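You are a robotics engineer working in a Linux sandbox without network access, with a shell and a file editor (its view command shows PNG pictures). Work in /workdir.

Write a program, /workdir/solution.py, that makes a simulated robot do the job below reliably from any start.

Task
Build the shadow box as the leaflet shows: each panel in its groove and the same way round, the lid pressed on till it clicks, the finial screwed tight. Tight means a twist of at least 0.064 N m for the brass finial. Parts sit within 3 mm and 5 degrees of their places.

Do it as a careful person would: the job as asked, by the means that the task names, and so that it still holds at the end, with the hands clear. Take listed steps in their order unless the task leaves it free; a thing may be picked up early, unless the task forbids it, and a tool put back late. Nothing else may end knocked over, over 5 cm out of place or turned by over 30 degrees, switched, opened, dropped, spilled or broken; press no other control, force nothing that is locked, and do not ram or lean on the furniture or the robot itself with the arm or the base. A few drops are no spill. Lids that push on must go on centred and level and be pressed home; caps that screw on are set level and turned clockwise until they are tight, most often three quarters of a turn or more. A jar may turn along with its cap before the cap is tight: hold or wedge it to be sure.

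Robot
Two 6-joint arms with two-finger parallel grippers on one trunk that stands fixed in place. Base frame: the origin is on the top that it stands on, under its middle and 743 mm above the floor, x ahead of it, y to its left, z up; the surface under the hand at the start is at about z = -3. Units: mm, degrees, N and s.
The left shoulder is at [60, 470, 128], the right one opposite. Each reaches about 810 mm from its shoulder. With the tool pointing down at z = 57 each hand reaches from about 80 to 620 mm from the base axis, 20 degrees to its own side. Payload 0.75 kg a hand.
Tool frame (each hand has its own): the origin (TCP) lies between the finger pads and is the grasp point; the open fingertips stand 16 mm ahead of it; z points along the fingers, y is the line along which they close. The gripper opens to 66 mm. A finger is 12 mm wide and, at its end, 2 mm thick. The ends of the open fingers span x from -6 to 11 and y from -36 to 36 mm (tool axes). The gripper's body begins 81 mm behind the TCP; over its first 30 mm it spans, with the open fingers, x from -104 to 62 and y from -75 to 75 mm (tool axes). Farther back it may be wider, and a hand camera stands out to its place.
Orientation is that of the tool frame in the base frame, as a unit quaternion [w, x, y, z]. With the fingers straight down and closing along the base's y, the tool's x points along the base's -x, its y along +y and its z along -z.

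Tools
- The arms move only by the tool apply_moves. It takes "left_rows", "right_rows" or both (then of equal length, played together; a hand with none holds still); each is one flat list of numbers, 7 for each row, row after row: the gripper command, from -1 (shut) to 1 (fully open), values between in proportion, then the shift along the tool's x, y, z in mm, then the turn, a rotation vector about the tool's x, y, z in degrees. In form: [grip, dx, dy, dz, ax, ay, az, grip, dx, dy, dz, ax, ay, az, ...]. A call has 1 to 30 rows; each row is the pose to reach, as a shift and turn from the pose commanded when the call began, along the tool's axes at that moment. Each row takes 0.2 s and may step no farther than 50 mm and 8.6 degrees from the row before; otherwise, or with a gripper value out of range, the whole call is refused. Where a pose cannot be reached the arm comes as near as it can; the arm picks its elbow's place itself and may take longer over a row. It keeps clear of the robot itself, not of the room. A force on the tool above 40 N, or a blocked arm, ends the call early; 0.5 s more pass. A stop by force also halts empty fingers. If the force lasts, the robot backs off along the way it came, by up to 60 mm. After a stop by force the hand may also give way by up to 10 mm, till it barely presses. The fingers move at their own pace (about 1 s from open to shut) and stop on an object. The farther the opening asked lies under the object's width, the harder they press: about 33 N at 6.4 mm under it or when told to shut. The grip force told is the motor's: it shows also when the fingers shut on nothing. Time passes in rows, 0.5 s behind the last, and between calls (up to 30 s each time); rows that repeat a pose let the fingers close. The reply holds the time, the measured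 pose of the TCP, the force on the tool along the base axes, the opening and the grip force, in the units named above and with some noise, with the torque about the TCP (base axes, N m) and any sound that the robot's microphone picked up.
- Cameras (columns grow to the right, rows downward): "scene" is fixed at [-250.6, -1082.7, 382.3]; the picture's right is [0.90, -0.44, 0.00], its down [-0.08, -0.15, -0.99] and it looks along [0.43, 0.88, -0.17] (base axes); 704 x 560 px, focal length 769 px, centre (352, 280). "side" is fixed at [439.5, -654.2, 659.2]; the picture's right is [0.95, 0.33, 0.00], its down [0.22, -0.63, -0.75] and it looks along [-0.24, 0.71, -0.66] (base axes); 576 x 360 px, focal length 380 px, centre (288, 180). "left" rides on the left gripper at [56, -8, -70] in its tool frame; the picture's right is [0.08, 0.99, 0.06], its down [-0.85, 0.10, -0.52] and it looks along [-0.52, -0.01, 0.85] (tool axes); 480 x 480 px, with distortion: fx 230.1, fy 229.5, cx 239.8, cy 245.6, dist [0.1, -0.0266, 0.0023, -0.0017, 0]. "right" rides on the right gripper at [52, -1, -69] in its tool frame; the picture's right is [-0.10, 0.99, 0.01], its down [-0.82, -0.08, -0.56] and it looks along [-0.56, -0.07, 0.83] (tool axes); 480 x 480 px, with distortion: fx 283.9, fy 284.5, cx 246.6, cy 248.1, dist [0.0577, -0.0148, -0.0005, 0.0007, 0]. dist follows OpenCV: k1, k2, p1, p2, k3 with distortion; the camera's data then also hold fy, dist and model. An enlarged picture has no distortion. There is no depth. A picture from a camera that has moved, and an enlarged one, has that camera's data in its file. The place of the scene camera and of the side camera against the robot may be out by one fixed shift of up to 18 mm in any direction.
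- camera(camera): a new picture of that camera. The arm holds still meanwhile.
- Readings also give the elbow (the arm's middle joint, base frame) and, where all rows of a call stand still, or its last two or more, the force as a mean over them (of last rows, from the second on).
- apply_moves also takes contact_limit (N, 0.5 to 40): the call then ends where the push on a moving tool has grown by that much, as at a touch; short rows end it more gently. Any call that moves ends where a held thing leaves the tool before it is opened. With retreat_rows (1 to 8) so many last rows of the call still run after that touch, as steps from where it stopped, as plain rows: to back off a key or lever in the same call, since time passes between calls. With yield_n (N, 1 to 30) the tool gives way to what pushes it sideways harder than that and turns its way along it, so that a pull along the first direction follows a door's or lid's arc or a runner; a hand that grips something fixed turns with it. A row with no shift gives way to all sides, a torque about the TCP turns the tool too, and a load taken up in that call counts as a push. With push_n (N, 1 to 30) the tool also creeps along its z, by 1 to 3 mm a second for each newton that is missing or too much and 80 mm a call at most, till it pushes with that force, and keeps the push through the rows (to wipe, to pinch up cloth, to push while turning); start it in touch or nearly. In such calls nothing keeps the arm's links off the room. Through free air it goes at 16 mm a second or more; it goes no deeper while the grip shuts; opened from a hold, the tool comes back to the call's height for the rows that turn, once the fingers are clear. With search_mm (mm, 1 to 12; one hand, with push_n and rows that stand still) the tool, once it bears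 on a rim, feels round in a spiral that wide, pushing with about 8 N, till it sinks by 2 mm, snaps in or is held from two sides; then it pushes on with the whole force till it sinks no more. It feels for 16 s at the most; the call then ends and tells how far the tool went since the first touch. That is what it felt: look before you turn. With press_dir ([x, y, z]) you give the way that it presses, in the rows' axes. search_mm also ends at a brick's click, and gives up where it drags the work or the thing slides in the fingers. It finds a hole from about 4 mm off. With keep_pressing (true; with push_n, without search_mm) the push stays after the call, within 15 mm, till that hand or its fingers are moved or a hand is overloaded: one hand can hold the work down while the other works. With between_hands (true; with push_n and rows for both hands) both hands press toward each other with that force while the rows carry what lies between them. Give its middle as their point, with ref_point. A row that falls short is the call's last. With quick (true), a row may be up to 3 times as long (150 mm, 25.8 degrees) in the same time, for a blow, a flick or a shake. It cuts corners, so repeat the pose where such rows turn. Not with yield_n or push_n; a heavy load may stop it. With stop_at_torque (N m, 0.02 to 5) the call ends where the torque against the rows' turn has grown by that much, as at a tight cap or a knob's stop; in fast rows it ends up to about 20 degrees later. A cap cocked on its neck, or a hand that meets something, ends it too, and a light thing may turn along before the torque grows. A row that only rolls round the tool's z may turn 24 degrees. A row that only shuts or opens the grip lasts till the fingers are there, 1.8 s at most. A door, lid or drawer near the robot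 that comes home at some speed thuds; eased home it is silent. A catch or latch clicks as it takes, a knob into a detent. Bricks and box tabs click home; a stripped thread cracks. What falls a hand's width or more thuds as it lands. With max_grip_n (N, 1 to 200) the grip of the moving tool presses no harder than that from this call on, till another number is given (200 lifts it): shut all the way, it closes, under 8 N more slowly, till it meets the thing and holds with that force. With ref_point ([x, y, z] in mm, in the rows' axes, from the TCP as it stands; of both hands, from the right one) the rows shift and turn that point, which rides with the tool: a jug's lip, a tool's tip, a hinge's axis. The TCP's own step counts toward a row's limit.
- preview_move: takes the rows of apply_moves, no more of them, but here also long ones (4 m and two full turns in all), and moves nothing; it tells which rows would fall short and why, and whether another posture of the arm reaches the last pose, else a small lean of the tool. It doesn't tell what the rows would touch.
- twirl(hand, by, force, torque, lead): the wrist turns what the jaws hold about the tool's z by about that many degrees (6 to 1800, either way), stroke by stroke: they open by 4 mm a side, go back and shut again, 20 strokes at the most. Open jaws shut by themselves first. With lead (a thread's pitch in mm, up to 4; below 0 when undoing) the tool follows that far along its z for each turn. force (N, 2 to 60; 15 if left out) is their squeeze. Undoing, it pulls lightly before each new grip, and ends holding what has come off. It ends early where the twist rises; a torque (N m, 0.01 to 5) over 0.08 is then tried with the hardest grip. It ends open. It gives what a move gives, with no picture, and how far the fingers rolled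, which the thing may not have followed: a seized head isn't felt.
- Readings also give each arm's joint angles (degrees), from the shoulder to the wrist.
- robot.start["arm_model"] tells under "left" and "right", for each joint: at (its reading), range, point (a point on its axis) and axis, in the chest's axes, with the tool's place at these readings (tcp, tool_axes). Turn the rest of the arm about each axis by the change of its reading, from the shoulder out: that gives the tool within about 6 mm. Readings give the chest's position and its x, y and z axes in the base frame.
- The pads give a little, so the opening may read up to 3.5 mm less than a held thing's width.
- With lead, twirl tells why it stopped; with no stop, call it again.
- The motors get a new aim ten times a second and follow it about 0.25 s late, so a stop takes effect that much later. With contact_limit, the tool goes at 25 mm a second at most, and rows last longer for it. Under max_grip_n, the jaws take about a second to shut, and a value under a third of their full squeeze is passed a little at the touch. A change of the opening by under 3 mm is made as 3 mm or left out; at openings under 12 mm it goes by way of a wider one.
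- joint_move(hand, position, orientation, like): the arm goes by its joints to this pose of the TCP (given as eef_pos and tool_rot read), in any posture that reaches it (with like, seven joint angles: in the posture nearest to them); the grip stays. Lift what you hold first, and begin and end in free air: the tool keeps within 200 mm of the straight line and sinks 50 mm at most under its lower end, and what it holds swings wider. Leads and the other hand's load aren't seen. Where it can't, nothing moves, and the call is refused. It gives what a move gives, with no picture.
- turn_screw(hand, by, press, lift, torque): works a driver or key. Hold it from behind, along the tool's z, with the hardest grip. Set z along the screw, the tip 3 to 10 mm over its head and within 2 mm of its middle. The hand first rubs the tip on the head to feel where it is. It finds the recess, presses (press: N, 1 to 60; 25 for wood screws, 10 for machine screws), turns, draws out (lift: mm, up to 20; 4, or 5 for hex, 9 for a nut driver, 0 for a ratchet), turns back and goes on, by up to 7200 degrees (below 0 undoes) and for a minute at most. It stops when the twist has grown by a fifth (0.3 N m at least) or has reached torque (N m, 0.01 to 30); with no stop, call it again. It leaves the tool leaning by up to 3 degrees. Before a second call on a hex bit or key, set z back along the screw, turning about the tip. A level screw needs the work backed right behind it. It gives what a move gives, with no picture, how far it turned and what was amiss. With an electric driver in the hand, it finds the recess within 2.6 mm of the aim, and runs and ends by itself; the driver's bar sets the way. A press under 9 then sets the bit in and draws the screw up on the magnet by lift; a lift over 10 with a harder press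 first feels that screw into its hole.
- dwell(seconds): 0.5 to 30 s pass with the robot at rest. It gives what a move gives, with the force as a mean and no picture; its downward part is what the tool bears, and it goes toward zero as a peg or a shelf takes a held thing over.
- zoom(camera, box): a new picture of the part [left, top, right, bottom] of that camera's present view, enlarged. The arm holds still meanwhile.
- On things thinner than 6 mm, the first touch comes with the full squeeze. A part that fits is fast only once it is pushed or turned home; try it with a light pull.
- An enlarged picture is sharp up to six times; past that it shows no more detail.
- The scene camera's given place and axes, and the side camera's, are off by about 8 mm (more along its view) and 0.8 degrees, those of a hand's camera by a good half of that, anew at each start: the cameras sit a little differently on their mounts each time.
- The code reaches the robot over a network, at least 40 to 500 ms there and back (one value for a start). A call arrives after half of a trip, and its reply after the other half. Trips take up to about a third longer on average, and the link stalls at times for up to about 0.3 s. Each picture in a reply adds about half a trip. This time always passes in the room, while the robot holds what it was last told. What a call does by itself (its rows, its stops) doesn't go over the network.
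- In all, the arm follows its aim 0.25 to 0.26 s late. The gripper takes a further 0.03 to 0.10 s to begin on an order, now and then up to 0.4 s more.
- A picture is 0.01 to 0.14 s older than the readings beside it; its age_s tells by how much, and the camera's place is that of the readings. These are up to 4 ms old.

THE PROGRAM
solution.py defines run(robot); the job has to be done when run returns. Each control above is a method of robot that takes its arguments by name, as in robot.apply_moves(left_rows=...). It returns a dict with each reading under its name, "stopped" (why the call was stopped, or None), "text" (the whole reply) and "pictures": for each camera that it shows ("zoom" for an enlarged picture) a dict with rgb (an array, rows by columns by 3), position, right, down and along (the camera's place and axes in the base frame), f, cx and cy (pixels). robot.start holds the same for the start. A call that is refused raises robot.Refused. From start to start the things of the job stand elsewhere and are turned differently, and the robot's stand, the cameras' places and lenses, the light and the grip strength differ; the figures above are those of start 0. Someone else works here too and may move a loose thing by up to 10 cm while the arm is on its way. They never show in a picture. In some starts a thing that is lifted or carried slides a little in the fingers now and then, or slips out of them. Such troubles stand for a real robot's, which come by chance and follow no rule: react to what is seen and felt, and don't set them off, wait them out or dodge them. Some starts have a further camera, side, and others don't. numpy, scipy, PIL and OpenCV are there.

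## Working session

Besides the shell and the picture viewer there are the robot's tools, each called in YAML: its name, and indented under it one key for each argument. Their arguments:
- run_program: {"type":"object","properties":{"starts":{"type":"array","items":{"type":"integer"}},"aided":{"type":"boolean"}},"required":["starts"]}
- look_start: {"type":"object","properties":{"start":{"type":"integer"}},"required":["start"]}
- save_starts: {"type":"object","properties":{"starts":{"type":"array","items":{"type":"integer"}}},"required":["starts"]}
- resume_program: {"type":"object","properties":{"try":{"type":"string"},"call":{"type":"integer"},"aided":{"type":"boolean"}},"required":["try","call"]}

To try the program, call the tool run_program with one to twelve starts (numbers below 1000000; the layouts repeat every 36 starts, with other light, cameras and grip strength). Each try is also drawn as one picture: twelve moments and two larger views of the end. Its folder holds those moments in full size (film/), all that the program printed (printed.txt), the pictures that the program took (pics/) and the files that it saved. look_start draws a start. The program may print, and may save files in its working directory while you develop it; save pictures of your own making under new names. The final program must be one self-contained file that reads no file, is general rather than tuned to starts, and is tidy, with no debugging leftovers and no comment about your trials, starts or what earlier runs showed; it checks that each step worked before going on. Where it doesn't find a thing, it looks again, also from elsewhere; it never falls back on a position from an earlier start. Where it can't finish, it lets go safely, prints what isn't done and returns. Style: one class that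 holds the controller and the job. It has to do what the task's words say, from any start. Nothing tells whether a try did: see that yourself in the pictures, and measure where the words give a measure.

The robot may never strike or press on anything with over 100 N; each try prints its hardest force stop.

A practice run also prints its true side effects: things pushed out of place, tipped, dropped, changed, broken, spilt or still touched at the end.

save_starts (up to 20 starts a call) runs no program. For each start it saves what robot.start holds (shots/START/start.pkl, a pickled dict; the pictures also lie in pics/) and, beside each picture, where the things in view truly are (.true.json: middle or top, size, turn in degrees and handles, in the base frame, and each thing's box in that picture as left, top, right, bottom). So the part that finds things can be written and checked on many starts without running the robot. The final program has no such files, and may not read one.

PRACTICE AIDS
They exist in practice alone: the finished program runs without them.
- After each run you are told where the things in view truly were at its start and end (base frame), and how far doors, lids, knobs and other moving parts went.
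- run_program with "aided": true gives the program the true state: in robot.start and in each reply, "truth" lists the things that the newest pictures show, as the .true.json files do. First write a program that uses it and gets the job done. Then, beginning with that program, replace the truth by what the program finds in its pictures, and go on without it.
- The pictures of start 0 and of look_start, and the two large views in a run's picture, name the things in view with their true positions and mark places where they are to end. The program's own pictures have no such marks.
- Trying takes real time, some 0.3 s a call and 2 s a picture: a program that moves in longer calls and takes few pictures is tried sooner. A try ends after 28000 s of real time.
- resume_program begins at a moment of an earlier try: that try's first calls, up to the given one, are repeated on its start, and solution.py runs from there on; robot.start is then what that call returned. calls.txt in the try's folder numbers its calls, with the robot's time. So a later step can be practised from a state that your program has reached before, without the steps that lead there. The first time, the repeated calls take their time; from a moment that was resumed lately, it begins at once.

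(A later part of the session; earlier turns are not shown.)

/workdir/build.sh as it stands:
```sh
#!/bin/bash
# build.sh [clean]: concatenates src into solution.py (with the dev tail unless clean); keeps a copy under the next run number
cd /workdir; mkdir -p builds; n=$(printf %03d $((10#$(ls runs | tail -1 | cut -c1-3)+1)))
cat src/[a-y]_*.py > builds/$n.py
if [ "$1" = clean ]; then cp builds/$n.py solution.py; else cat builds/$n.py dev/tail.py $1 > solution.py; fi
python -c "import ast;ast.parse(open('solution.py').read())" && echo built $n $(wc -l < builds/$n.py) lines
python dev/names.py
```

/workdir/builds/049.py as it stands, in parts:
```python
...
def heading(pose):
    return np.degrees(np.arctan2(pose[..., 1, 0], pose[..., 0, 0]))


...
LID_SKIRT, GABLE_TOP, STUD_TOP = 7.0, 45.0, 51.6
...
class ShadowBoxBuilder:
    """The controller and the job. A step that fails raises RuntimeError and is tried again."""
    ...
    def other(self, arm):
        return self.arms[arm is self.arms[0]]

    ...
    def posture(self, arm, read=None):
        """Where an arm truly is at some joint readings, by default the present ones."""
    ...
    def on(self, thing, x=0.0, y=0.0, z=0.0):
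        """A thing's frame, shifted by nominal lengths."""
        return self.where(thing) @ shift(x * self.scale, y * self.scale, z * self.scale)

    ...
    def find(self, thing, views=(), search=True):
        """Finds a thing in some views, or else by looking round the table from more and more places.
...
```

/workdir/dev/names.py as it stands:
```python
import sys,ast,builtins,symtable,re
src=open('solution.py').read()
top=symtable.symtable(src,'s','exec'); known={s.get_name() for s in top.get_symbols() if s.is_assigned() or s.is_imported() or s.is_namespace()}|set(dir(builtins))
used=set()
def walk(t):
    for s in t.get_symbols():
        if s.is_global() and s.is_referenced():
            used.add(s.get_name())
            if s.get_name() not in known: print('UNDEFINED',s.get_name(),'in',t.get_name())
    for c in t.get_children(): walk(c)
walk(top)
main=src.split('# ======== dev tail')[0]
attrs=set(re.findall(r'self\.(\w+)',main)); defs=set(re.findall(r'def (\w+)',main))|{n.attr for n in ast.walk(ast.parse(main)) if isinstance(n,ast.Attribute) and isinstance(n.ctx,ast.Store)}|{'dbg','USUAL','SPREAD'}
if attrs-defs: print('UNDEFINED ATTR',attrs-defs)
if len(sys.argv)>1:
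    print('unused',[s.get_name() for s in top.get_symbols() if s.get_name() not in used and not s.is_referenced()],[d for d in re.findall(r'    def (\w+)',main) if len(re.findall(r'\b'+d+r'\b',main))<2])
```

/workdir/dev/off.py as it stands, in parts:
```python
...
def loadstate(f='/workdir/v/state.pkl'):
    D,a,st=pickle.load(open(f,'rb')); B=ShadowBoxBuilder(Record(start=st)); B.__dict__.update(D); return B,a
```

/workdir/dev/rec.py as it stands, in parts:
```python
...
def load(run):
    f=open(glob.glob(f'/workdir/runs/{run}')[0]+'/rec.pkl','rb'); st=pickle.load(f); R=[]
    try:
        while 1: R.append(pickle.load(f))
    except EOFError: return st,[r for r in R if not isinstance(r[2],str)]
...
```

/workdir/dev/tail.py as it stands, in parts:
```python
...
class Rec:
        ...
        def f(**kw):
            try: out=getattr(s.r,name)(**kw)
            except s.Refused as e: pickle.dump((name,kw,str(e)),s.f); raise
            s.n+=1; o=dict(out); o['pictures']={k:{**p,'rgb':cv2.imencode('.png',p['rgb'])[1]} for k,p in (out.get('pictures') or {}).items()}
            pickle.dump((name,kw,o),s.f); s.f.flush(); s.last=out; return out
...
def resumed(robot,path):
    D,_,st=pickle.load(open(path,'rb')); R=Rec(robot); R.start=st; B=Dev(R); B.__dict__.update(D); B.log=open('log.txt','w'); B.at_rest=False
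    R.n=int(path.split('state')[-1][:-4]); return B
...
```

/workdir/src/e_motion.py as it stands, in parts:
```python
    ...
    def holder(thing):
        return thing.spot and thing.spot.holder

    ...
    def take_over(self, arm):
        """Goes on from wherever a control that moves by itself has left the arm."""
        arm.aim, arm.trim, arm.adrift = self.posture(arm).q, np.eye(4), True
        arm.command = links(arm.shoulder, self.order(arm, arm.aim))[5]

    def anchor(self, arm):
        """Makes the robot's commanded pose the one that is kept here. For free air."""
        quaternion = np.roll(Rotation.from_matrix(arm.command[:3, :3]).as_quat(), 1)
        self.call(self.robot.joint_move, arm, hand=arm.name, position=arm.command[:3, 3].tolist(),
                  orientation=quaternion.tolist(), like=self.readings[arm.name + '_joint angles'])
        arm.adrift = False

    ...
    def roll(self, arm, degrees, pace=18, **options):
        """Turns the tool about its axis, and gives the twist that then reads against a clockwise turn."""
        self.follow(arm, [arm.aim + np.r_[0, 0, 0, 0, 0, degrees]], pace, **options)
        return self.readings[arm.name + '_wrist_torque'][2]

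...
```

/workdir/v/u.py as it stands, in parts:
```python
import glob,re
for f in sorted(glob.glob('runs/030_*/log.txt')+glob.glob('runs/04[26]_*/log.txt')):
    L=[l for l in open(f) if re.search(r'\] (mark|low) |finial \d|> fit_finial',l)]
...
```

View /workdir/v/a.png

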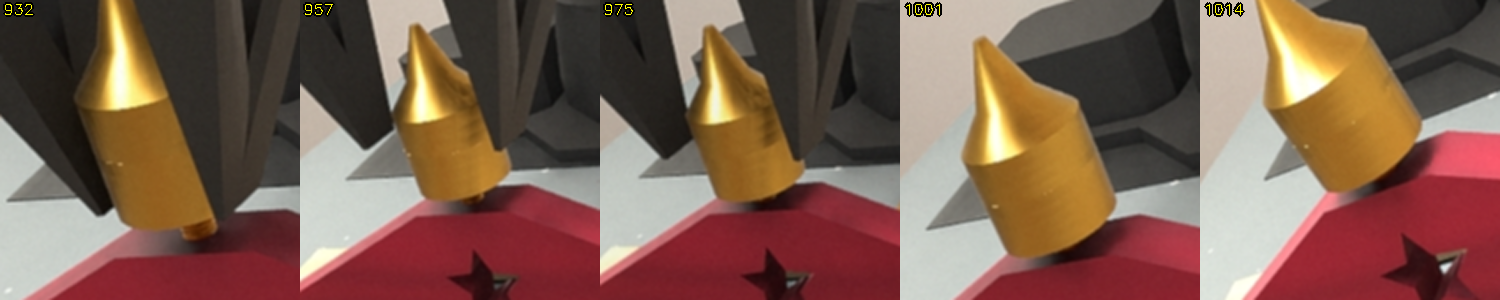

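```bash
cd /workdir && cat > v/snug.py <<'EOF'
import re,glob,sys
from rec import *
for d in sorted(sum([glob.glob(f'/workdir/runs/{a}*') for a in sys.argv[1:]],[])):
    L=open(d+'/log.txt').read()
    rolled=[float(x) for x in re.findall(r'rolled (\S+)',L)]
    sn=re.findall(r'\[(\d+) t\d+\] snug \[([^\]]*)\]',L)
    if not sn: continue
    st,R=load(d.split('/')[-1]); s=''
    for n,x in sn[-1:]:
        n=int(n); k=len(x.split())-2; a='left' if 'left_rows' in R[n-1][1] else 'right'
        q=[R[i][2][a+'_joint angles'][6] for i in range(n-k-1,n)]
        s+=' '.join(f"{R[i][2][a+'_wrist_torque'][2]*100:.0f}/{dq:.1f}" for i,dq in zip(range(n-k,n),-np.diff(q)))
    print(d[-12:],f'n{len(rolled)} free {np.median(rolled):.2f} max {max(rolled):.2f}','snugs',len(sn),'stops',L.count('torque grew'),'|',s,'| seat',re.findall(r'seat \[[^\]]* (\S+) ?\]',L)[-1], set(re.findall(r'heard: (\w+)',L[L.find('> screw_finial'):])) or '')
EOF
./py v/snug.py 046 047 049
```

```text
046_start180 n18 free 0.05 max 0.12 snugs 3 stops 1 | 22/0.4 21/1.2 | seat -0.5 
046_start181 n18 free 0.06 max 0.08 snugs 1 stops 1 | 11/0.1 16/1.5 14/1.0 15/1.1 | seat -0.7 
046_start182 n20 free 0.05 max 0.14 snugs 1 stops 0 | 11/1.2 11/1.1 11/1.2 15/1.6 13/1.2 15/1.0 15/1.1 18/1.3 | seat -0.4 
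047_start204 n18 free 0.06 max 0.07 snugs 1 stops 1 | 19/0.5 18/0.9 20/1.6 | seat -0.7 
047_start205 n17 free 0.05 max 0.08 snugs 1 stops 1 | 22/0.2 29/1.4 | seat -0.1 
047_start206 n24 free 0.05 max 0.11 snugs 1 stops 0 | 9/1.6 13/0.6 13/1.7 15/1.2 14/1.0 4/1.5 13/0.9 13/1.3 18/1.3 | seat -0. 
047_start208 n21 free 0.05 max 0.09 snugs 1 stops 1 | 12/0.5 24/0.9 20/1.4 | seat -0.6 
047_start209 n19 free 0.07 max 0.11 snugs 1 stops 1 | 10/-0.0 27/0.7 29/1.4 | seat -0.6 
047_start210 n22 free 0.04 max 0.15 snugs 1 stops 0 | 11/1.2 13/1.1 12/1.3 12/1.3 18/0.5 | seat -0.6 
047_start211 n24 free 0.04 max 0.08 snugs 1 stops 1 | 24/0.4 19/1.1 | seat -0.5 
047_start212 n20 free 0.04 max 0.08 snugs 1 stops 1 | 17/0.7 34/0.9 | seat -0.4 
047_start213 n19 free 0.05 max 0.09 snugs 1 stops 1 | 23/0.3 17/0.9 | seat -0.2 
047_start214 n23 free 0.04 max 0.10 snugs 3 stops 1 | 14/0.1 20/1.2 15/1.0 | seat -0.3 
047_start215 n23 free 0.05 max 0.18 snugs 3 stops 0 | 20/1.0 18/1.5 15/1.0 | seat -0.1 
049_start216 n17 free 0.05 max 0.09 snugs 1 stops 1 | 25/0.3 24/1.1 | seat -0.4 
049_start217 n18 free 0.05 max 0.09 snugs 1 stops 1 | 27/0.4 27/0.9 | seat -0.3 
049_start218 n20 free 0.07 max 0.11 snugs 1 stops 1 | 26/0.2 26/1.0 | seat -0.3 
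049_start219 n16 free 0.05 max 0.09 snugs 1 stops 1 | 11/0.5 10/1.4 29/0.6 | seat 0. 
049_start220 n20 free 0.06 max 0.11 snugs 2 stops 1 | 14/-0.0 28/1.1 | seat -0.4 
049_start221 n18 free 0.04 max 0.08 snugs 1 stops 1 | 8/0.1 13/1.5 16/1.0 18/1.0 | seat -0.2 
049_start222 n20 free 0.05 max 0.10 snugs 3 stops 1 | 16/0.1 27/0.9 | seat -0.2 
049_start223 n19 free 0.05 max 0.13 snugs 2 stops 1 | 16/0.3 23/0.7 | seat -0.5 
049_start224 n17 free 0.04 max 0.10 snugs 2 stops 1 | 14/0.3 29/1.0 | seat -0.7 
049_start225 n23 free 0.07 max 0.10 snugs 1 stops 1 | 28/0.2 36/1.2 | seat -0.1 
049_start226 n19 free 0.04 max 0.08 snugs 1 stops 1 | 8/0.1 17/1.6 25/0.8 | seat -0.3 
049_start227 n6 free 0.06 max 0.11 snugs 2 stops 1 | 15/0.6 11/0.9 13/1.3 15/1.0 14/1.5 13/1.0 16/1.4 12/1.1 16/1.3 | seat 3. 
```

```bash
cd /workdir && for r in 049_start227 046_start181 046_start182 047_start206 047_start210 047_start214 049_start221 049_start219 049_start225; do echo == $r; sed -n '/> screw_finial/,$p' runs/$r/log.txt | grep -E "(see|MISS) .* lid|snug|> check" | tr -s ' ' | sed 's/ t[0-9]*\]/]/; s/misfit.*//; s/ cpu.*//' | awk '/check_fin/{c++} c<2' | tail -5 | cut -c1-100; done
```

```text
== 049_start227
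[957] see 957 r lid 0.95 664 [ 0.4 -0.1 -0.1 -0.2 -0. -0.1] 
[975] see 975 r lid 0.94 665 [ 0.1 -0. 0. -0. -0. -0. ] 
[995] snug [ 0. 0. 10. 6. 8. 10. 9. 8. 11. 7. 11.] [-1.1 2.5 10.4]
[998] > check_finial
[1001] see 1001 r lid 0.97 562 [0.1 0.6 0.3 0.1 0. 0.2] 
== 046_start181
[1215] see 1215 r lid 0.96 550 [-0. -0. -0. -0. -0. -0.] 
[1232] see 1232 r lid 0.96 550 [ 0.1 -0. 0. 0. -0. -0. ] 
[1245] snug [ 0. 0. 6. 11. 9. 10.] [ 0.3 -0.1 12.1]
[1248] > check_finial
[1251] see 1251 r lid 0.98 632 [ 0.2 0.1 -0.1 -0. -0. -0.3] 
== 046_start182
[1586] see 1586 r lid 0.95 661 [-0.1 0.9 -0. -0. -0. 0.4] 
[1602] see 1602 r lid 0.96 664 [-0.1 0.4 0.1 -0. 0. 0. ] 
[1617] snug [ 0. 0. 6. 6. 6. 10. 8. 10. 10. 13.] [-0.2 -3.9 12.8]
[1620] > check_finial
[1623] see 1623 r lid 0.99 689 [-0.3 0.8 0.1 0.1 -0.1 -0.4] 
== 047_start206
[645] see 645 r lid 0.95 658 [0.2 0.7 0. 0. 0. 0. ] 
[660] see 660 r lid 0.94 659 [-0.1 0.4 -0. 0. 0. -0. ] 
[676] snug [ 0. 0. 4. 8. 8. 10. 9. -1. 8. 8. 13.] [ 0. -0.8 10.9]
[679] > check_finial
[682] see 682 r lid 0.97 743 [ 0.3 2. 0. 0. -0.1 0.1] 
== 047_start210
[657] see 657 r lid 0.93 607 [ 0. 0.1 0.1 0. -0. 0. ] 
[673] see 673 r lid 0.93 605 [-0.1 0.1 -0.1 0. -0. -0. ] 
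[683] snug [ 0. 0. 7. 9. 8. 8. 14.] [-1.9 -1.2 8.3]
[686] > check_finial
[689] see 689 r lid 0.96 751 [ 0.1 0.1 0. 0. 0.1 -0. ] 
== 047_start214
[722] see 722 r lid 0.94 793 [ 0.1 0.1 -0. 0. -0. -0. ] 
[739] see 739 r lid 0.94 789 [-0.1 0.2 0.1 -0. -0. -0. ] 
[753] snug [ 0. 0. 9.5 15.5 10.5] [ 1. -0.1 9. ]
[756] > check_finial
[759] see 759 r lid 0.98 846 [-0.3 0.3 -0.1 0. 0. -0.1] 
== 049_start221
[1143] see 1143 r lid 0.94 568 [ 0.1 -0. 0.1 0. 0. 0. ] 
[1159] see 1159 r lid 0.94 568 [ 0.1 -0.1 -0. -0. 0. 0. ] 
[1173] snug [ 0. 0. 4. 9. 12. 14.] [-0.3 3. 8.7]
[1176] > check_finial
[1179] see 1179 r lid 0.96 680 [ 0.3 0.4 0.1 0. -0. -0.1] 
== 049_start219
[559] see 559 r lid 0.94 603 [-0.1 0.3 0.1 0. 0. -0. ] 
[576] see 576 r lid 0.94 602 [-0. 0.3 -0. -0. -0. -0. ] 
[588] snug [ 0. 0. 6. 5. 24.] [-1.2 0.7 10. ]
[591] > check_finial
[594] MISS 594 r lid 0.53 668 [0. 0. 0. 0. 0. 0.]
== 049_start225
[673] see 673 r lid 0.94 662 [ 0.9 0.4 -0. -0. -0. 0.1] 
[689] see 689 r lid 0.93 661 [ 0.1 0.3 -0. 0. 0. -0. ] 
[704] snug [ 0. 0. 21.5 29.5] [-1. 3. 6.7]
[707] > check_finial
[710] see 710 r lid 0.96 744 [-0.6 1.5 -0. 0.1 -0.1 -2.1] 
```

```bash
cd /workdir && cat dev/off.py; cat > v/tz.py <<'EOF'
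import re,glob,sys
from off import *
import rec
for run in sys.argv[1:]:
    d='/workdir/runs/'+run; L=open(d+'/log.txt').read()
    n0=int(re.findall(r'\[(\d+) t\d+\] mark',L)[-1]); B=loadstate(f'{run}/state{n0}.pkl') if 0 else None
    D=pickle.load(open(f'{d}/state{n0}.pkl','rb'))[0]; B=ShadowBoxBuilder.__new__(ShadowBoxBuilder); B.__dict__.update(D)
    st,R=rec.load(run); arm=B.holder(B.finial); G=B.on(B.lid,z=GABLE_TOP); s=''
    for n,kind in re.findall(r'\[(\d+) t\d+\] +(rolled|snug|grip)',L[L.find('> screw_finial'):])[-14:]:
        B.readings=o=R[int(n)-1][2]; T=inv(G)@B.posture(arm).tool
        s+=('\n   ' if kind=='grip' else '')+f" {kind[0]} z{T[2,3]-16:.1f} a{(heading(T)+180)%180-90:.0f} t{o[arm.name+'_wrist_torque'][2]*100:.0f};"
    print(run,f'{B.scale:.2f}',s)
EOF
./py v/tz.py 049_start227 046_start181 046_start182 047_start206 047_start210 047_start214 049_start221 049_start225
```

```text
import sys,glob,pickle,time; sys.path[:0]=['/workdir/dev','/workdir']
src=''.join(open(f).read() for f in sorted(glob.glob('/workdir/src/[a-y]_*.py'))); open('/workdir/v/sol.py','w').write(src)
exec(compile(src,'/workdir/v/sol.py','exec'))
from truth import truth; from sheet import sheet
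np.set_printoptions(suppress=True,precision=2,linewidth=200)
def tscale(s):
    t=truth(s); return np.sum([t[n]['size'] for n in('grooved case','gabled lid','slotted board')])/(176+92+114.55+165.2+80.2+53+190+210+16)
def tpose(t): return shift(*t['centre'][:2],t['foot_top_z'][0])@rz(t['yaw'])
def load7(s):
    L=pickle.load(open(f'/workdir/runs/007_start{s}/log.pkl','rb')); B=ShadowBoxBuilder(Record(start=L[0]['r'])); V=[]
    for e in L:
        if 'zoom' in e['r'].get('pictures',{}):
            B.readings=e['last']; p=e['r']['pictures']['zoom']; v=B.make_view(B.arms[e['h']=='right'],p); v.tag=e['tag']; v.rgb=p['rgb']; V.append(v)
    for a in B.arms: a.tone=commonest_colour(np.vstack([v.features[:180:4,::4].reshape(-1,3) for v in V if v.tag=='survey' and v.arm is a]))
    for v in V: B.balance(v)
    return B,V
def draw(B,v,things,poses=None,z=1):
    v.pose=B.posture(v.arm,v.read).camera
    im=cv2.resize(v.rgb[:,:,::-1],None,fx=z,fy=z,interpolation=cv2.INTER_CUBIC).copy()
    for i,t in enumerate(things):
        P=B.placing(t,poses[i] if poses else B.expectation(v.arm,v.read,t.spot)[0])
        c=visible_edges(v,t.solids,P,B.screens(v,t),5); u=project(v,apply(P,c.points))[0]
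        for p,bd in zip((u+.5)*z-.5,c.border): cv2.circle(im,tuple((p*8).astype(int).tolist()),7,(255,0,255) if bd else (255,0,0),-1,cv2.LINE_AA,3)
    return im
def loadcal(s):
    B,V=load7(s); B.unknowns,B.covariance,B.spots,B.sightings,B.arms,B.case.spot=pickle.load(open(f'/workdir/v/cal{s}.pkl','rb'))
    for v in V: v.arm=B.arms[v.arm.name=='right']
    return B,V,[v for v in V if v.tag=='survey'],truth(s)
def loadcal(s):
    B,V=load7(s); D=pickle.load(open(f'/workdir/v/cal{s}.pkl','rb'))
    for k in 'unknowns covariance spots sightings arms'.split(): setattr(B,k,D[k])
    for a,b in zip(B.things,D['things']): a.spot=b.spot
    for v in V: v.arm=B.arms[v.arm.name=='right']
    return B,V,[v for v in V if v.tag=='survey'],truth(s)
def observe(B,v,th,pose=None):
    e,v.pose,J=B.expectation(v.arm,v.read,th.spot)
    return Record(v=Record(**v.__dict__),pose=e if pose is None else pose,exp=e,cov=J@B.uncertainty(th.spot)@J.T+np.diag([.05]*3+[2e-6]*3),others=B.screens(v,th),size=B.size(th))
def fit_dims(fn,par,free,obs,sigs,pr=.05):
    for sig in sigs:
        H=np.eye(len(free))*pr; g=np.zeros(len(free)); keep=[]; hits=[]
        S=fn(Record(**par)); dS=[fn(Record(**{**par,f:par[f]+.01})) for f in free]
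        E=np.vstack([p.edges for p in S]); idx=[[np.abs(p.edges[:,:,None]-p.corners).sum(-1).argmin(-1)] for p in S]
        dE=[(np.vstack([p.corners[i[0]] for p,i in zip(D,idx)])-E)*100 for D in dS]
        for o in obs:
            v=o.v; P=o.pose*[o.size,o.size,o.size,1]; c=visible_edges(v,S,P,o.others,3)
            if len(c.points)<12: continue
            run=E[:,1]-E[:,0]; tt=np.clip(((c.points[:,None]-E[:,0])*run).sum(-1)/(run**2).sum(-1),0,1); k=norm(E[:,0]+tt[...,None]*run-c.points[:,None],axis=-1).argmin(1); tt=tt[np.arange(len(k)),k][:,None]
            u,n,z=lay_out(v,P,c.points,c.tangents); off,m=match_edges(v,c,u,n,sig)
            gain=np.c_[n*v.f,(n*(v.centre-u)).sum(1)]/z[:,None]@v.pose[:3,:3].T
            Jp=np.c_[gain,np.cross(c.points@P[:3,:3].T,gain)]; Jd=np.array([(gain*((d[k,0]*(1-tt)+d[k,1]*tt)@P[:3,:3].T)).sum(1) for d in dE]).T
            w=m/(1+(off/(sig*1.2))**2)**2*.5; A=inv(Jp.T@(Jp*w[:,None])+inv(o.cov)); b=Jp.T@(w*off)+inv(o.cov)@twist(o.exp,o.pose); C=Jd.T@(Jp*w[:,None])
            H+=Jd.T@(Jd*w[:,None])-C@A@C.T; g+=Jd.T@(w*off)-C@A@b; keep.append((o,A,b,C)); hits.append((np.minimum(m/.25,1)*(abs(off)<1.2)).mean())
        d=np.linalg.solve(H,g)
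        for f,x in zip(free,d): par[f]+=x
        for o,A,b,C in keep: o.pose=nudge(o.pose,A@(b-C.T@d))
    print(', '.join(f'{k}={x:.2f}' for k,x in par.items()),'share',np.percentile(hits,[0,10,50,100])); return par
def loadstate(f='/workdir/v/state.pkl'):
    D,a,st=pickle.load(open(f,'rb')); B=ShadowBoxBuilder(Record(start=st)); B.__dict__.update(D); return B,a
049_start227 1.07  r z7.8 a65 t5; r z5.8 a-43 t6; r z5.2 a36 t11; s z5.1 a22 t4;
    g z4.3 a-8 t-3; r z3.3 a65 t4; r z2.9 a-42 t5; r z2.4 a36 t9;
    g z2.3 a-8 t4; s z1.6 a58 t16;
046_start181 0.93 
    g z3.3 a-7 t-1; r z2.9 a66 t6; r z2.6 a-41 t7; r z2.3 a37 t8;
    g z2.7 a-8 t2; r z2.3 a66 t4; r z1.7 a-41 t6; r z1.5 a37 t3;
    g z3.7 a-8 t-2; r z3.4 a66 t6; r z3.1 a-41 t4; r z2.7 a37 t3;
    g z5.2 a-7 t1; s z4.2 a-68 t15;
046_start182 0.94  r z3.3 a-43 t5; r z2.8 a35 t4;
    g z4.3 a-9 t3; r z4.3 a64 t5; r z3.7 a-43 t0; r z3.4 a35 t7;
    g z5.6 a-9 t-4; r z5.6 a64 t5; r z5.3 a-43 t3; r z4.8 a35 t4;
    g z4.8 a-9 t1; r z4.8 a64 t2; r z4.4 a-43 t14; s z4.3 a-52 t18;
047_start206 0.92  r z4.3 a39 t8;
    g z5.3 a-5 t6; r z5.4 a68 t6; r z4.5 a-39 t0; r z4.2 a39 t4;
    g z5.2 a-5 t-3; r z5.1 a68 t5; r z4.9 a-39 t5; r z3.9 a39 t5;
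    g z4.7 a-5 t-5; r z4.3 a68 t0; r z4.0 a-39 t3; r z3.6 a39 t11; s z3.4 a28 t18;
047_start210 0.93  r z4.5 a67 t4; r z4.2 a-40 t7; r z3.8 a38 t7;
    g z5.6 a-6 t0; r z5.2 a67 t4; r z4.7 a-40 t1; r z4.5 a38 t2;
    g z4.6 a-6 t0; r z4.2 a67 t3; r z4.1 a-40 t5; r z3.8 a38 t4;
    g z4.3 a-6 t-1; r z3.9 a67 t15; s z3.9 a62 t18;
047_start214 0.99  r z3.6 a-41 t4; r z3.2 a37 t5;
    g z5.2 a-7 t3; r z4.8 a67 t4; r z4.6 a-41 t7; r z4.2 a37 t3;
    g z4.6 a-7 t3; r z4.2 a67 t6; r z3.9 a-40 t5; r z3.4 a37 t4;
    g z5.4 a-7 t0; r z4.9 a66 t3; r z4.8 a-41 t4; s z2.8 a62 t15;
049_start221 1.03 
    g z4.7 a-10 t1; r z4.3 a63 t1; r z4.1 a-44 t7; r z3.8 a34 t5;
    g z2.2 a-10 t-3; r z1.8 a63 t4; r z1.5 a-44 t4; r z1.0 a34 t7;
    g z4.9 a-10 t1; r z4.2 a63 t6; r z3.7 a-44 t6; r z3.6 a34 t8;
    g z3.8 a-10 t-2; s z3.3 a85 t18;
049_start225 0.92  r z3.0 a-39 t8; r z2.7 a39 t3;
    g z4.3 a-6 t-3; r z4.0 a68 t6; r z3.2 a-40 t8; r z2.6 a38 t6;
    g z4.6 a-6 t-4; r z4.5 a68 t5; r z3.8 a-39 t7; r z2.7 a39 t6;
    g z2.3 a-5 t-3; r z2.5 a68 t8; r z1.6 a-39 t10; s z-2.8 a71 t36;
```

```bash
cd /workdir && grep -E "mark|rolled|snug" runs/047_start206/log.txt | sed -n '2p;$p' ; grep -E "rolled" runs/047_start206/log.txt | tail -1; cat > dev/x.py <<'EOF'
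def run(robot):
    t=robot.start['t']
    B=resumed(robot,'/workdir/runs/049_start227/state932.pkl' if t>1900 else sorted(__import__('glob').glob('/workdir/runs/047_start206/state5*.pkl'))[-1])
    B.readings=robot.start; arm=B.holder(B.finial); B.take_over(arm); arm.way[5]=1; B.take_over(arm)
    def show(tag):
        r=B.robot.camera(camera=B.other(arm).name); T={x['name']:x for x in r['truth']}; f=T.get('brass finial',{}); l=T.get('gabled lid',{})
        print(tag,B.readings[arm.name+'_joint angles'][6],'T',B.readings[arm.name+'_wrist_torque'][2],'Fz',B.readings[arm.name+'_wrist_force'][2],'fin',f.get('yaw'),f.get('tilt'),round(f['foot_top_z'][0]-l['foot_top_z'][0],1),'lid',l.get('yaw'))
    show('0')
    for d in [1.2]*5+[3]*4+[10]*3:
        B.roll(arm,d); show(d)
EOF
./build.sh dev/x.py
```

```text
[545 t1115] mark [-0.2 -0.9  5. ]
[676 t1421] snug [ 0.  0.  4.  8.  8. 10.  9. -1.  8.  8. 13.] [ 0.  -0.8 10.9]
[667 t1411] rolled 0.11 [0.2 0.6 9.3] [198.9   4.8 159.5]
built 050 2036 lines
```

resume_program:
  try: "049_start227"
  call: 988
  aided: true

```text
start 227: the program ran to its end; ended at 2108 s after 25 calls; force stops 0; side effects: shadow lid is still touched; shadow finial is still touched; picture: runs/050_start227/film.png
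truly, at the start (base frame, mm): grooved case middle [167.0, 10.0, 60.0], turned 170.0 degrees; sky panel middle [214.0, -289.0, 57.0], turned 76.0 degrees; hills panel middle [132.0, -268.0, 57.0], turned 76.0 degrees; village panel middle [277.0, 253.0, 57.0], turned 86.0 degrees; forest panel middle [173.0, -279.0, 57.0], turned 76.0 degrees; stag panel middle [171.0, 261.0, 57.0], turned -95.0 degrees; clear pane middle [224.0, 257.0, 57.0], turned 86.0 degrees; gabled lid middle [29.0, -223.0, 45.0], turned 102.0 degrees; brass finial middle [12.0, 243.0, 10.0], turned -167.0 degrees; shadow box leaflet middle [413.0, -22.0, 132.0], turned -93.0 degrees; panel board middle [127.0, -267.0, 8.0], turned -104.0 degrees; slotted board middle [197.0, 259.0, 8.0], turned -94.0 degrees
truly, at the end (base frame, mm): grooved case middle [180.0, 0.0, 60.0], turned -179.0 degrees; sky panel middle [180.0, -29.0, 67.0], turned -179.0 degrees; hills panel middle [179.0, -17.0, 67.0], turned -179.0 degrees; village panel middle [180.0, -6.0, 67.0], turned -179.0 degrees; forest panel middle [180.0, 6.0, 67.0], turned -179.0 degrees; stag panel middle [180.0, 18.0, 67.0], turned -179.0 degrees; clear pane middle [179.0, 30.0, 67.0], turned -179.0 degrees; gabled lid middle [180.0, 0.0, 142.0], turned 1.0 degrees; brass finial middle [180.0, 0.0, 181.0], turned -94.0 degrees; shadow box leaflet middle [413.0, -22.0, 132.0], turned -93.0 degrees; panel board middle [127.0, -267.0, 8.0], turned -104.0 degrees; slotted board middle [197.0, 259.0, 8.0], turned -94.0 degrees
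0 53.4 T 0.12 Fz 10.1 fin -46.0 0 52.0 lid 1.0
1.2 52.3 T 0.15 Fz 10.5 fin -47.0 0 52.0 lid 1.0
1.2 50.8 T 0.12 Fz 13.0 fin -48.0 0 52.0 lid 1.0
1.2 49.8 T 0.16 Fz 11.0 fin -49.0 0 52.0 lid 1.0
1.2 48.4 T 0.11 Fz 12.7 fin -50.0 0 52.0 lid 1.0
1.2 47.4 T 0.12 Fz 12.3 fin -51.0 0 52.0 lid 1.0
3 44.5 T 0.13 Fz 9.9 fin -54.0 0 52.0 lid 1.0
3 41.3 T 0.12 Fz 10.4 fin -58.0 0 52.0 lid 1.0
3 38.2 T 0.16 Fz 13.6 fin -61.0 0 52.0 lid 1.0
3 35.3 T 0.15 Fz 12.8 fin -63.0 0 52.0 lid 1.0
10 25.3 T 0.1 Fz 11.0 fin -73.0 0 52.0 lid 1.0
10 15.1 T 0.09 Fz 9.7 fin -84.0 0 52.0 lid 1.0
10 5.0 T 0.09 Fz 10.4 fin -94.0 0 52.0 lid 1.0
```

resume_program:
  try: "047_start206"
  call: 672
  aided: true

```text
start 206: the program crashed; ended at 1428 s after 18 calls; force stops 0; side effects: shadow finial is still touched; picture: runs/051_start206/film.png
truly, at the start (base frame, mm): grooved case middle [198.0, -26.0, 51.0], turned 165.0 degrees; sky panel middle [130.0, 216.0, 48.0], turned -77.0 degrees; hills panel middle [203.0, 233.0, 48.0], turned -77.0 degrees; village panel middle [151.0, -219.0, 48.0], turned -106.0 degrees; forest panel middle [240.0, -245.0, 48.0], turned -106.0 degrees; stag panel middle [166.0, 224.0, 48.0], turned -77.0 degrees; clear pane middle [196.0, -232.0, 48.0], turned -106.0 degrees; gabled lid middle [263.0, 240.0, 38.0], turned -82.0 degrees; brass finial middle [61.0, 272.0, 8.0], turned 41.0 degrees; shadow box leaflet middle [459.0, 62.0, 131.0], turned -78.0 degrees; slotted board middle [218.0, -239.0, 6.0], turned 74.0 degrees; panel board middle [207.0, 234.0, 6.0], turned 103.0 degrees
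truly, at the end (base frame, mm): grooved case middle [199.0, 3.0, 51.0], turned 2.0 degrees; sky panel middle [198.0, 28.0, 57.0], turned 2.0 degrees; hills panel middle [198.0, 18.0, 57.0], turned 2.0 degrees; village panel middle [198.0, 8.0, 57.0], turned 2.0 degrees; forest panel middle [199.0, -2.0, 57.0], turned 2.0 degrees; stag panel middle [199.0, -12.0, 57.0], turned 2.0 degrees; clear pane middle [200.0, -22.0, 57.0], turned -178.0 degrees; gabled lid middle [199.0, 3.0, 123.0], turned 2.0 degrees; brass finial middle [199.0, 3.0, 154.0], turned -1.0 degrees; slotted board middle [214.0, -242.0, 6.0], turned 74.0 degrees; shadow box leaflet middle [459.0, 62.0, 131.0], turned -78.0 degrees; panel board middle [206.0, 236.0, 6.0], turned 102.0 degrees
0 -161.4 T 0.13 Fz 8.5 fin 9.0 0 42.0 lid 2.0
1.2 -162.7 T 0.11 Fz 11.1 fin 9.0 0 42.0 lid 2.0
1.2 -163.9 T 0.11 Fz 6.4 fin 8.0 0 42.0 lid 2.0
1.2 -165.2 T 0.16 Fz 8.9 fin 7.0 0 42.0 lid 2.0
1.2 -166.5 T 0.14 Fz 9.8 fin 6.0 0 42.0 lid 2.0
1.2 -167.3 T 0.19 Fz 9.1 fin 5.0 0 42.0 lid 2.0
3 -170.1 T 0.14 Fz 8.3 fin 2.0 0 42.0 lid 2.0
3 -173.3 T 0.14 Fz 8.6 fin -1.0 0 42.0 lid 2.0
3 -174.8 T 0.23 Fz 6.3 fin -1.0 0 42.0 lid 2.0
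Traceback (most recent call last):
  File "solution.py", line 2132, in run
    B.roll(arm,d); show(d)
    ~~~~~~^^^^^^^
  File "solution.py", line 1051, in roll
    self.follow(arm, [arm.aim + np.r_[0, 0, 0, 0, 0, degrees]], pace, **options)
    ~~~~~~~~~~~^^^^^^^^^^^^^^^^^^^^^^^^^^^^^^^^^^^^^^^^^^^^^^^^^^^^^^^^^^^^^^^^^
  File "solution.py", line 969, in follow
    self.send(arm, np.array(poses[1:] + poses[-1:]), **options)
    ~~~~~~~~~^^^^^^^^^^^^^^^^^^^^^^^^^^^^^^^^^^^^^^^^^^^^^^^^^^
  File "solution.py", line 929, in send
    self.call(self.robot.apply_moves, arm, **{arm.name + '_rows': rows.ravel().tolist()}, **options)
    ~~~~~~~~~^^^^^^^^^^^^^^^^^^^^^^^^^^^^^^^^^^^^^^^^^^^^^^^^^^^^^^^^^^^^^^^^^^^^^^^^^^^^^^^^^^^^^^^
  File "solution.py", line 2088, in call
    try: super().call(control,arm,**kw)
         ~~~~~~~~~~~~^^^^^^^^^^^^^^^^^^
  File "solution.py", line 921, in call
    raise RuntimeError(trouble)
RuntimeError: left hand out of reach, approached as far as the arm can: row 1 (row 1: joint 6 at its end (1 is at the shoulder); short by 1.0 mm and 3.0 degrees)
```

```bash
cd /workdir && grep -E "rolled" runs/047_start210/log.txt | tail -1; grep -E "rolled" runs/046_start182/log.txt | tail -1; ls runs/047_start210/state* runs/046_start182/state* | tr '\n' ' ' | sed 's/runs.04._start//g'; cat > dev/x.py <<'EOF'
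def run(robot):
    t=robot.start['t']; import glob
    B=resumed(robot,max(glob.glob('/workdir/runs/'+('046_start182' if t>1900 else '047_start210')+'/state*.pkl'),key=lambda p:int(p.split('state')[-1][:-4])))
    B.readings=robot.start; arm=B.holder(B.finial); arm.way[5]=1; B.take_over(arm)
    def show(tag):
        r=B.robot.camera(camera=B.other(arm).name); T={x['name']:x for x in r['truth']}; f=T.get('brass finial',{}); l=T.get('gabled lid',{})
        print(f"{B.readings[arm.name+'_joint angles'][6]:.0f} T{B.readings[arm.name+'_wrist_torque'][2]*100:.0f} F{B.readings[arm.name+'_wrist_force'][2]:.0f} fin{f.get('yaw'):.0f} lid{l.get('yaw'):.0f}",end=' | ')
    show('0')
    for d in [2]*16:
        B.roll(arm,d); show(d)
EOF
./build.sh dev/x.py
```

```text
[678 t1460] rolled 0.15 [ 0.8 -2.3 10.7] [196.9   0.4 160.8]
[1609 t3542] rolled 0.14 [ 0.2 -2.7  8.4] [169.8  -7.9 158.2]
182/state1019.pkl 182/state109.pkl 182/state1166.pkl 182/state1175.pkl 182/state1201.pkl 182/state1210.pkl 182/state1238.pkl 182/state1248.pkl 182/state1276.pkl 182/state1286.pkl 182/state131.pkl 182/state1328.pkl 182/state1370.pkl 182/state1435.pkl 182/state1438.pkl 182/state146.pkl 182/state1476.pkl 182/state1503.pkl 182/state1506.pkl 182/state194.pkl 182/state251.pkl 182/state267.pkl 182/state317.pkl 182/state439.pkl 182/state467.pkl 182/state514.pkl 182/state633.pkl 182/state640.pkl 182/state687.pkl 182/state703.pkl 182/state748.pkl 182/state801.pkl 182/state818.pkl 182/state870.pkl 182/state953.pkl 182/state970.pkl 210/state114.pkl 210/state138.pkl 210/state180.pkl 210/state222.pkl 210/state264.pkl 210/state304.pkl 210/state346.pkl 210/state388.pkl 210/state394.pkl 210/state414.pkl 210/state453.pkl 210/state552.pkl 210/state555.pkl built 052 2036 lines
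```

resume_program:
  try: "047_start210"
  call: 678
  aided: true

```text
start 210: the program ran to its end; ended at 1482 s after 33 calls; force stops 0; side effects: shadow finial is still touched; picture: runs/052_start210/film.png
truly, at the start (base frame, mm): grooved case middle [269.0, 58.0, 52.0], turned 158.0 degrees; sky panel middle [289.0, -293.0, 49.0], turned 80.0 degrees; hills panel middle [215.0, -280.0, 49.0], turned 80.0 degrees; village panel middle [382.0, 231.0, 49.0], turned 81.0 degrees; forest panel middle [252.0, -286.0, 49.0], turned 80.0 degrees; stag panel middle [290.0, 245.0, 49.0], turned 81.0 degrees; clear pane middle [336.0, 238.0, 49.0], turned 81.0 degrees; gabled lid middle [158.0, -269.0, 38.0], turned 80.0 degrees; slotted board middle [313.0, 242.0, 6.0], turned -99.0 degrees; shadow box leaflet middle [499.0, -75.0, 131.0], turned -102.0 degrees; panel board middle [211.0, -279.0, 6.0], turned -100.0 degrees
truly, at the end (base frame, mm): grooved case middle [194.0, -1.0, 52.0], turned 180.0 degrees; sky panel middle [194.0, -27.0, 58.0], turned 180.0 degrees; hills panel middle [194.0, -17.0, 58.0], turned 180.0 degrees; village panel middle [194.0, -6.0, 58.0], turned 180.0 degrees; forest panel middle [194.0, 3.0, 58.0], turned 180.0 degrees; stag panel middle [194.0, 14.0, 58.0], turned 180.0 degrees; clear pane middle [194.0, 24.0, 58.0], turned 0.0 degrees; gabled lid middle [194.0, -1.0, 123.0], turned 0.0 degrees; brass finial middle [194.0, -1.0, 155.0], turned -108.0 degrees; panel board middle [209.0, -281.0, 6.0], turned -101.0 degrees; shadow box leaflet middle [499.0, -75.0, 131.0], turned -102.0 degrees; slotted board middle [307.0, 245.0, 6.0], turned -99.0 degrees
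50 T10 F10 fin-95 lid0 | 48 T16 F8 fin-97 lid0 | 46 T12 F8 fin-99 lid0 | 44 T14 F7 fin-100 lid0 | 42 T17 F7 fin-102 lid0 | 40 T13 F7 fin-104 lid0 | 38 T20 F9 fin-106 lid0 | 36 T22 F8 fin-108 lid0 | 34 T27 F7 fin-108 lid0 | 32 T29 F11 fin-108 lid0 | 30 T28 F8 fin-108 lid0 | 29 T26 F8 fin-108 lid0 | 26 T25 F12 fin-108 lid0 | 25 T28 F7 fin-108 lid0 | 23 T26 F10 fin-108 lid0 | 20 T27 F7 fin-108 lid0 | 18 T29 F9 fin-108 lid0 |
```

resume_program:
  try: "046_start182"
  call: 1609
  aided: true

```text
start 182: the program ran to its end; ended at 3562 s after 33 calls; force stops 0; side effects: shadow finial is still touched; picture: runs/053_start182/film.png
truly, at the start (base frame, mm): grooved case middle [160.0, 20.0, 48.0], turned -82.0 degrees; sky panel middle [156.0, -214.0, 45.0], turned -94.0 degrees; hills panel middle [192.0, 299.0, 45.0], turned -68.0 degrees; village panel middle [231.0, -219.0, 45.0], turned 86.0 degrees; forest panel middle [149.0, 281.0, 45.0], turned -68.0 degrees; stag panel middle [105.0, 263.0, 45.0], turned 112.0 degrees; clear pane middle [194.0, -217.0, 45.0], turned -94.0 degrees; gabled lid middle [66.0, -216.0, 34.0], turned 6.0 degrees; brass finial middle [41.0, 306.0, 18.0], turned 68.0 degrees; four-hook tree half middle [290.0, -780.0, 94.0], turned -89.0 degrees; two-hook tree half middle [213.0, -761.0, 99.0], turned -89.0 degrees; shadow box leaflet middle [403.0, 128.0, 127.0], turned -96.0 degrees; tree board middle [252.0, -765.0, 2.0], turned -89.0 degrees; slotted board middle [127.0, 272.0, 2.0], turned -68.0 degrees; panel board middle [152.0, -214.0, 2.0], turned -94.0 degrees
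truly, at the end (base frame, mm): grooved case middle [169.0, -5.0, 48.0], turned 2.0 degrees; sky panel middle [168.0, 21.0, 54.0], turned 2.0 degrees; hills panel middle [169.0, 11.0, 54.0], turned 2.0 degrees; village panel middle [168.0, 0.0, 54.0], turned 2.0 degrees; forest panel middle [170.0, -10.0, 54.0], turned 2.0 degrees; stag panel middle [170.0, -20.0, 54.0], turned 2.0 degrees; clear pane middle [170.0, -30.0, 54.0], turned 2.0 degrees; gabled lid middle [169.0, -5.0, 120.0], turned 2.0 degrees; brass finial middle [169.0, -5.0, 152.0], turned 55.0 degrees; panel board middle [150.0, -218.0, 2.0], turned -94.0 degrees; shadow box leaflet middle [404.0, 128.0, 127.0], turned -96.0 degrees; slotted board middle [113.0, 268.0, 2.0], turned -67.0 degrees
-55 T12 F9 fin66 lid2 | -57 T13 F8 fin64 lid2 | -59 T18 F8 fin62 lid2 | -61 T16 F9 fin60 lid2 | -63 T14 F8 fin58 lid2 | -65 T16 F9 fin56 lid2 | -67 T20 F12 fin55 lid2 | -69 T23 F8 fin55 lid2 | -71 T26 F12 fin55 lid2 | -73 T30 F9 fin55 lid2 | -75 T28 F12 fin55 lid2 | -77 T27 F9 fin55 lid2 | -79 T29 F10 fin55 lid2 | -81 T28 F10 fin55 lid2 | -83 T24 F10 fin55 lid2 | -85 T21 F10 fin55 lid2 | -87 T19 F13 fin55 lid2 |
```

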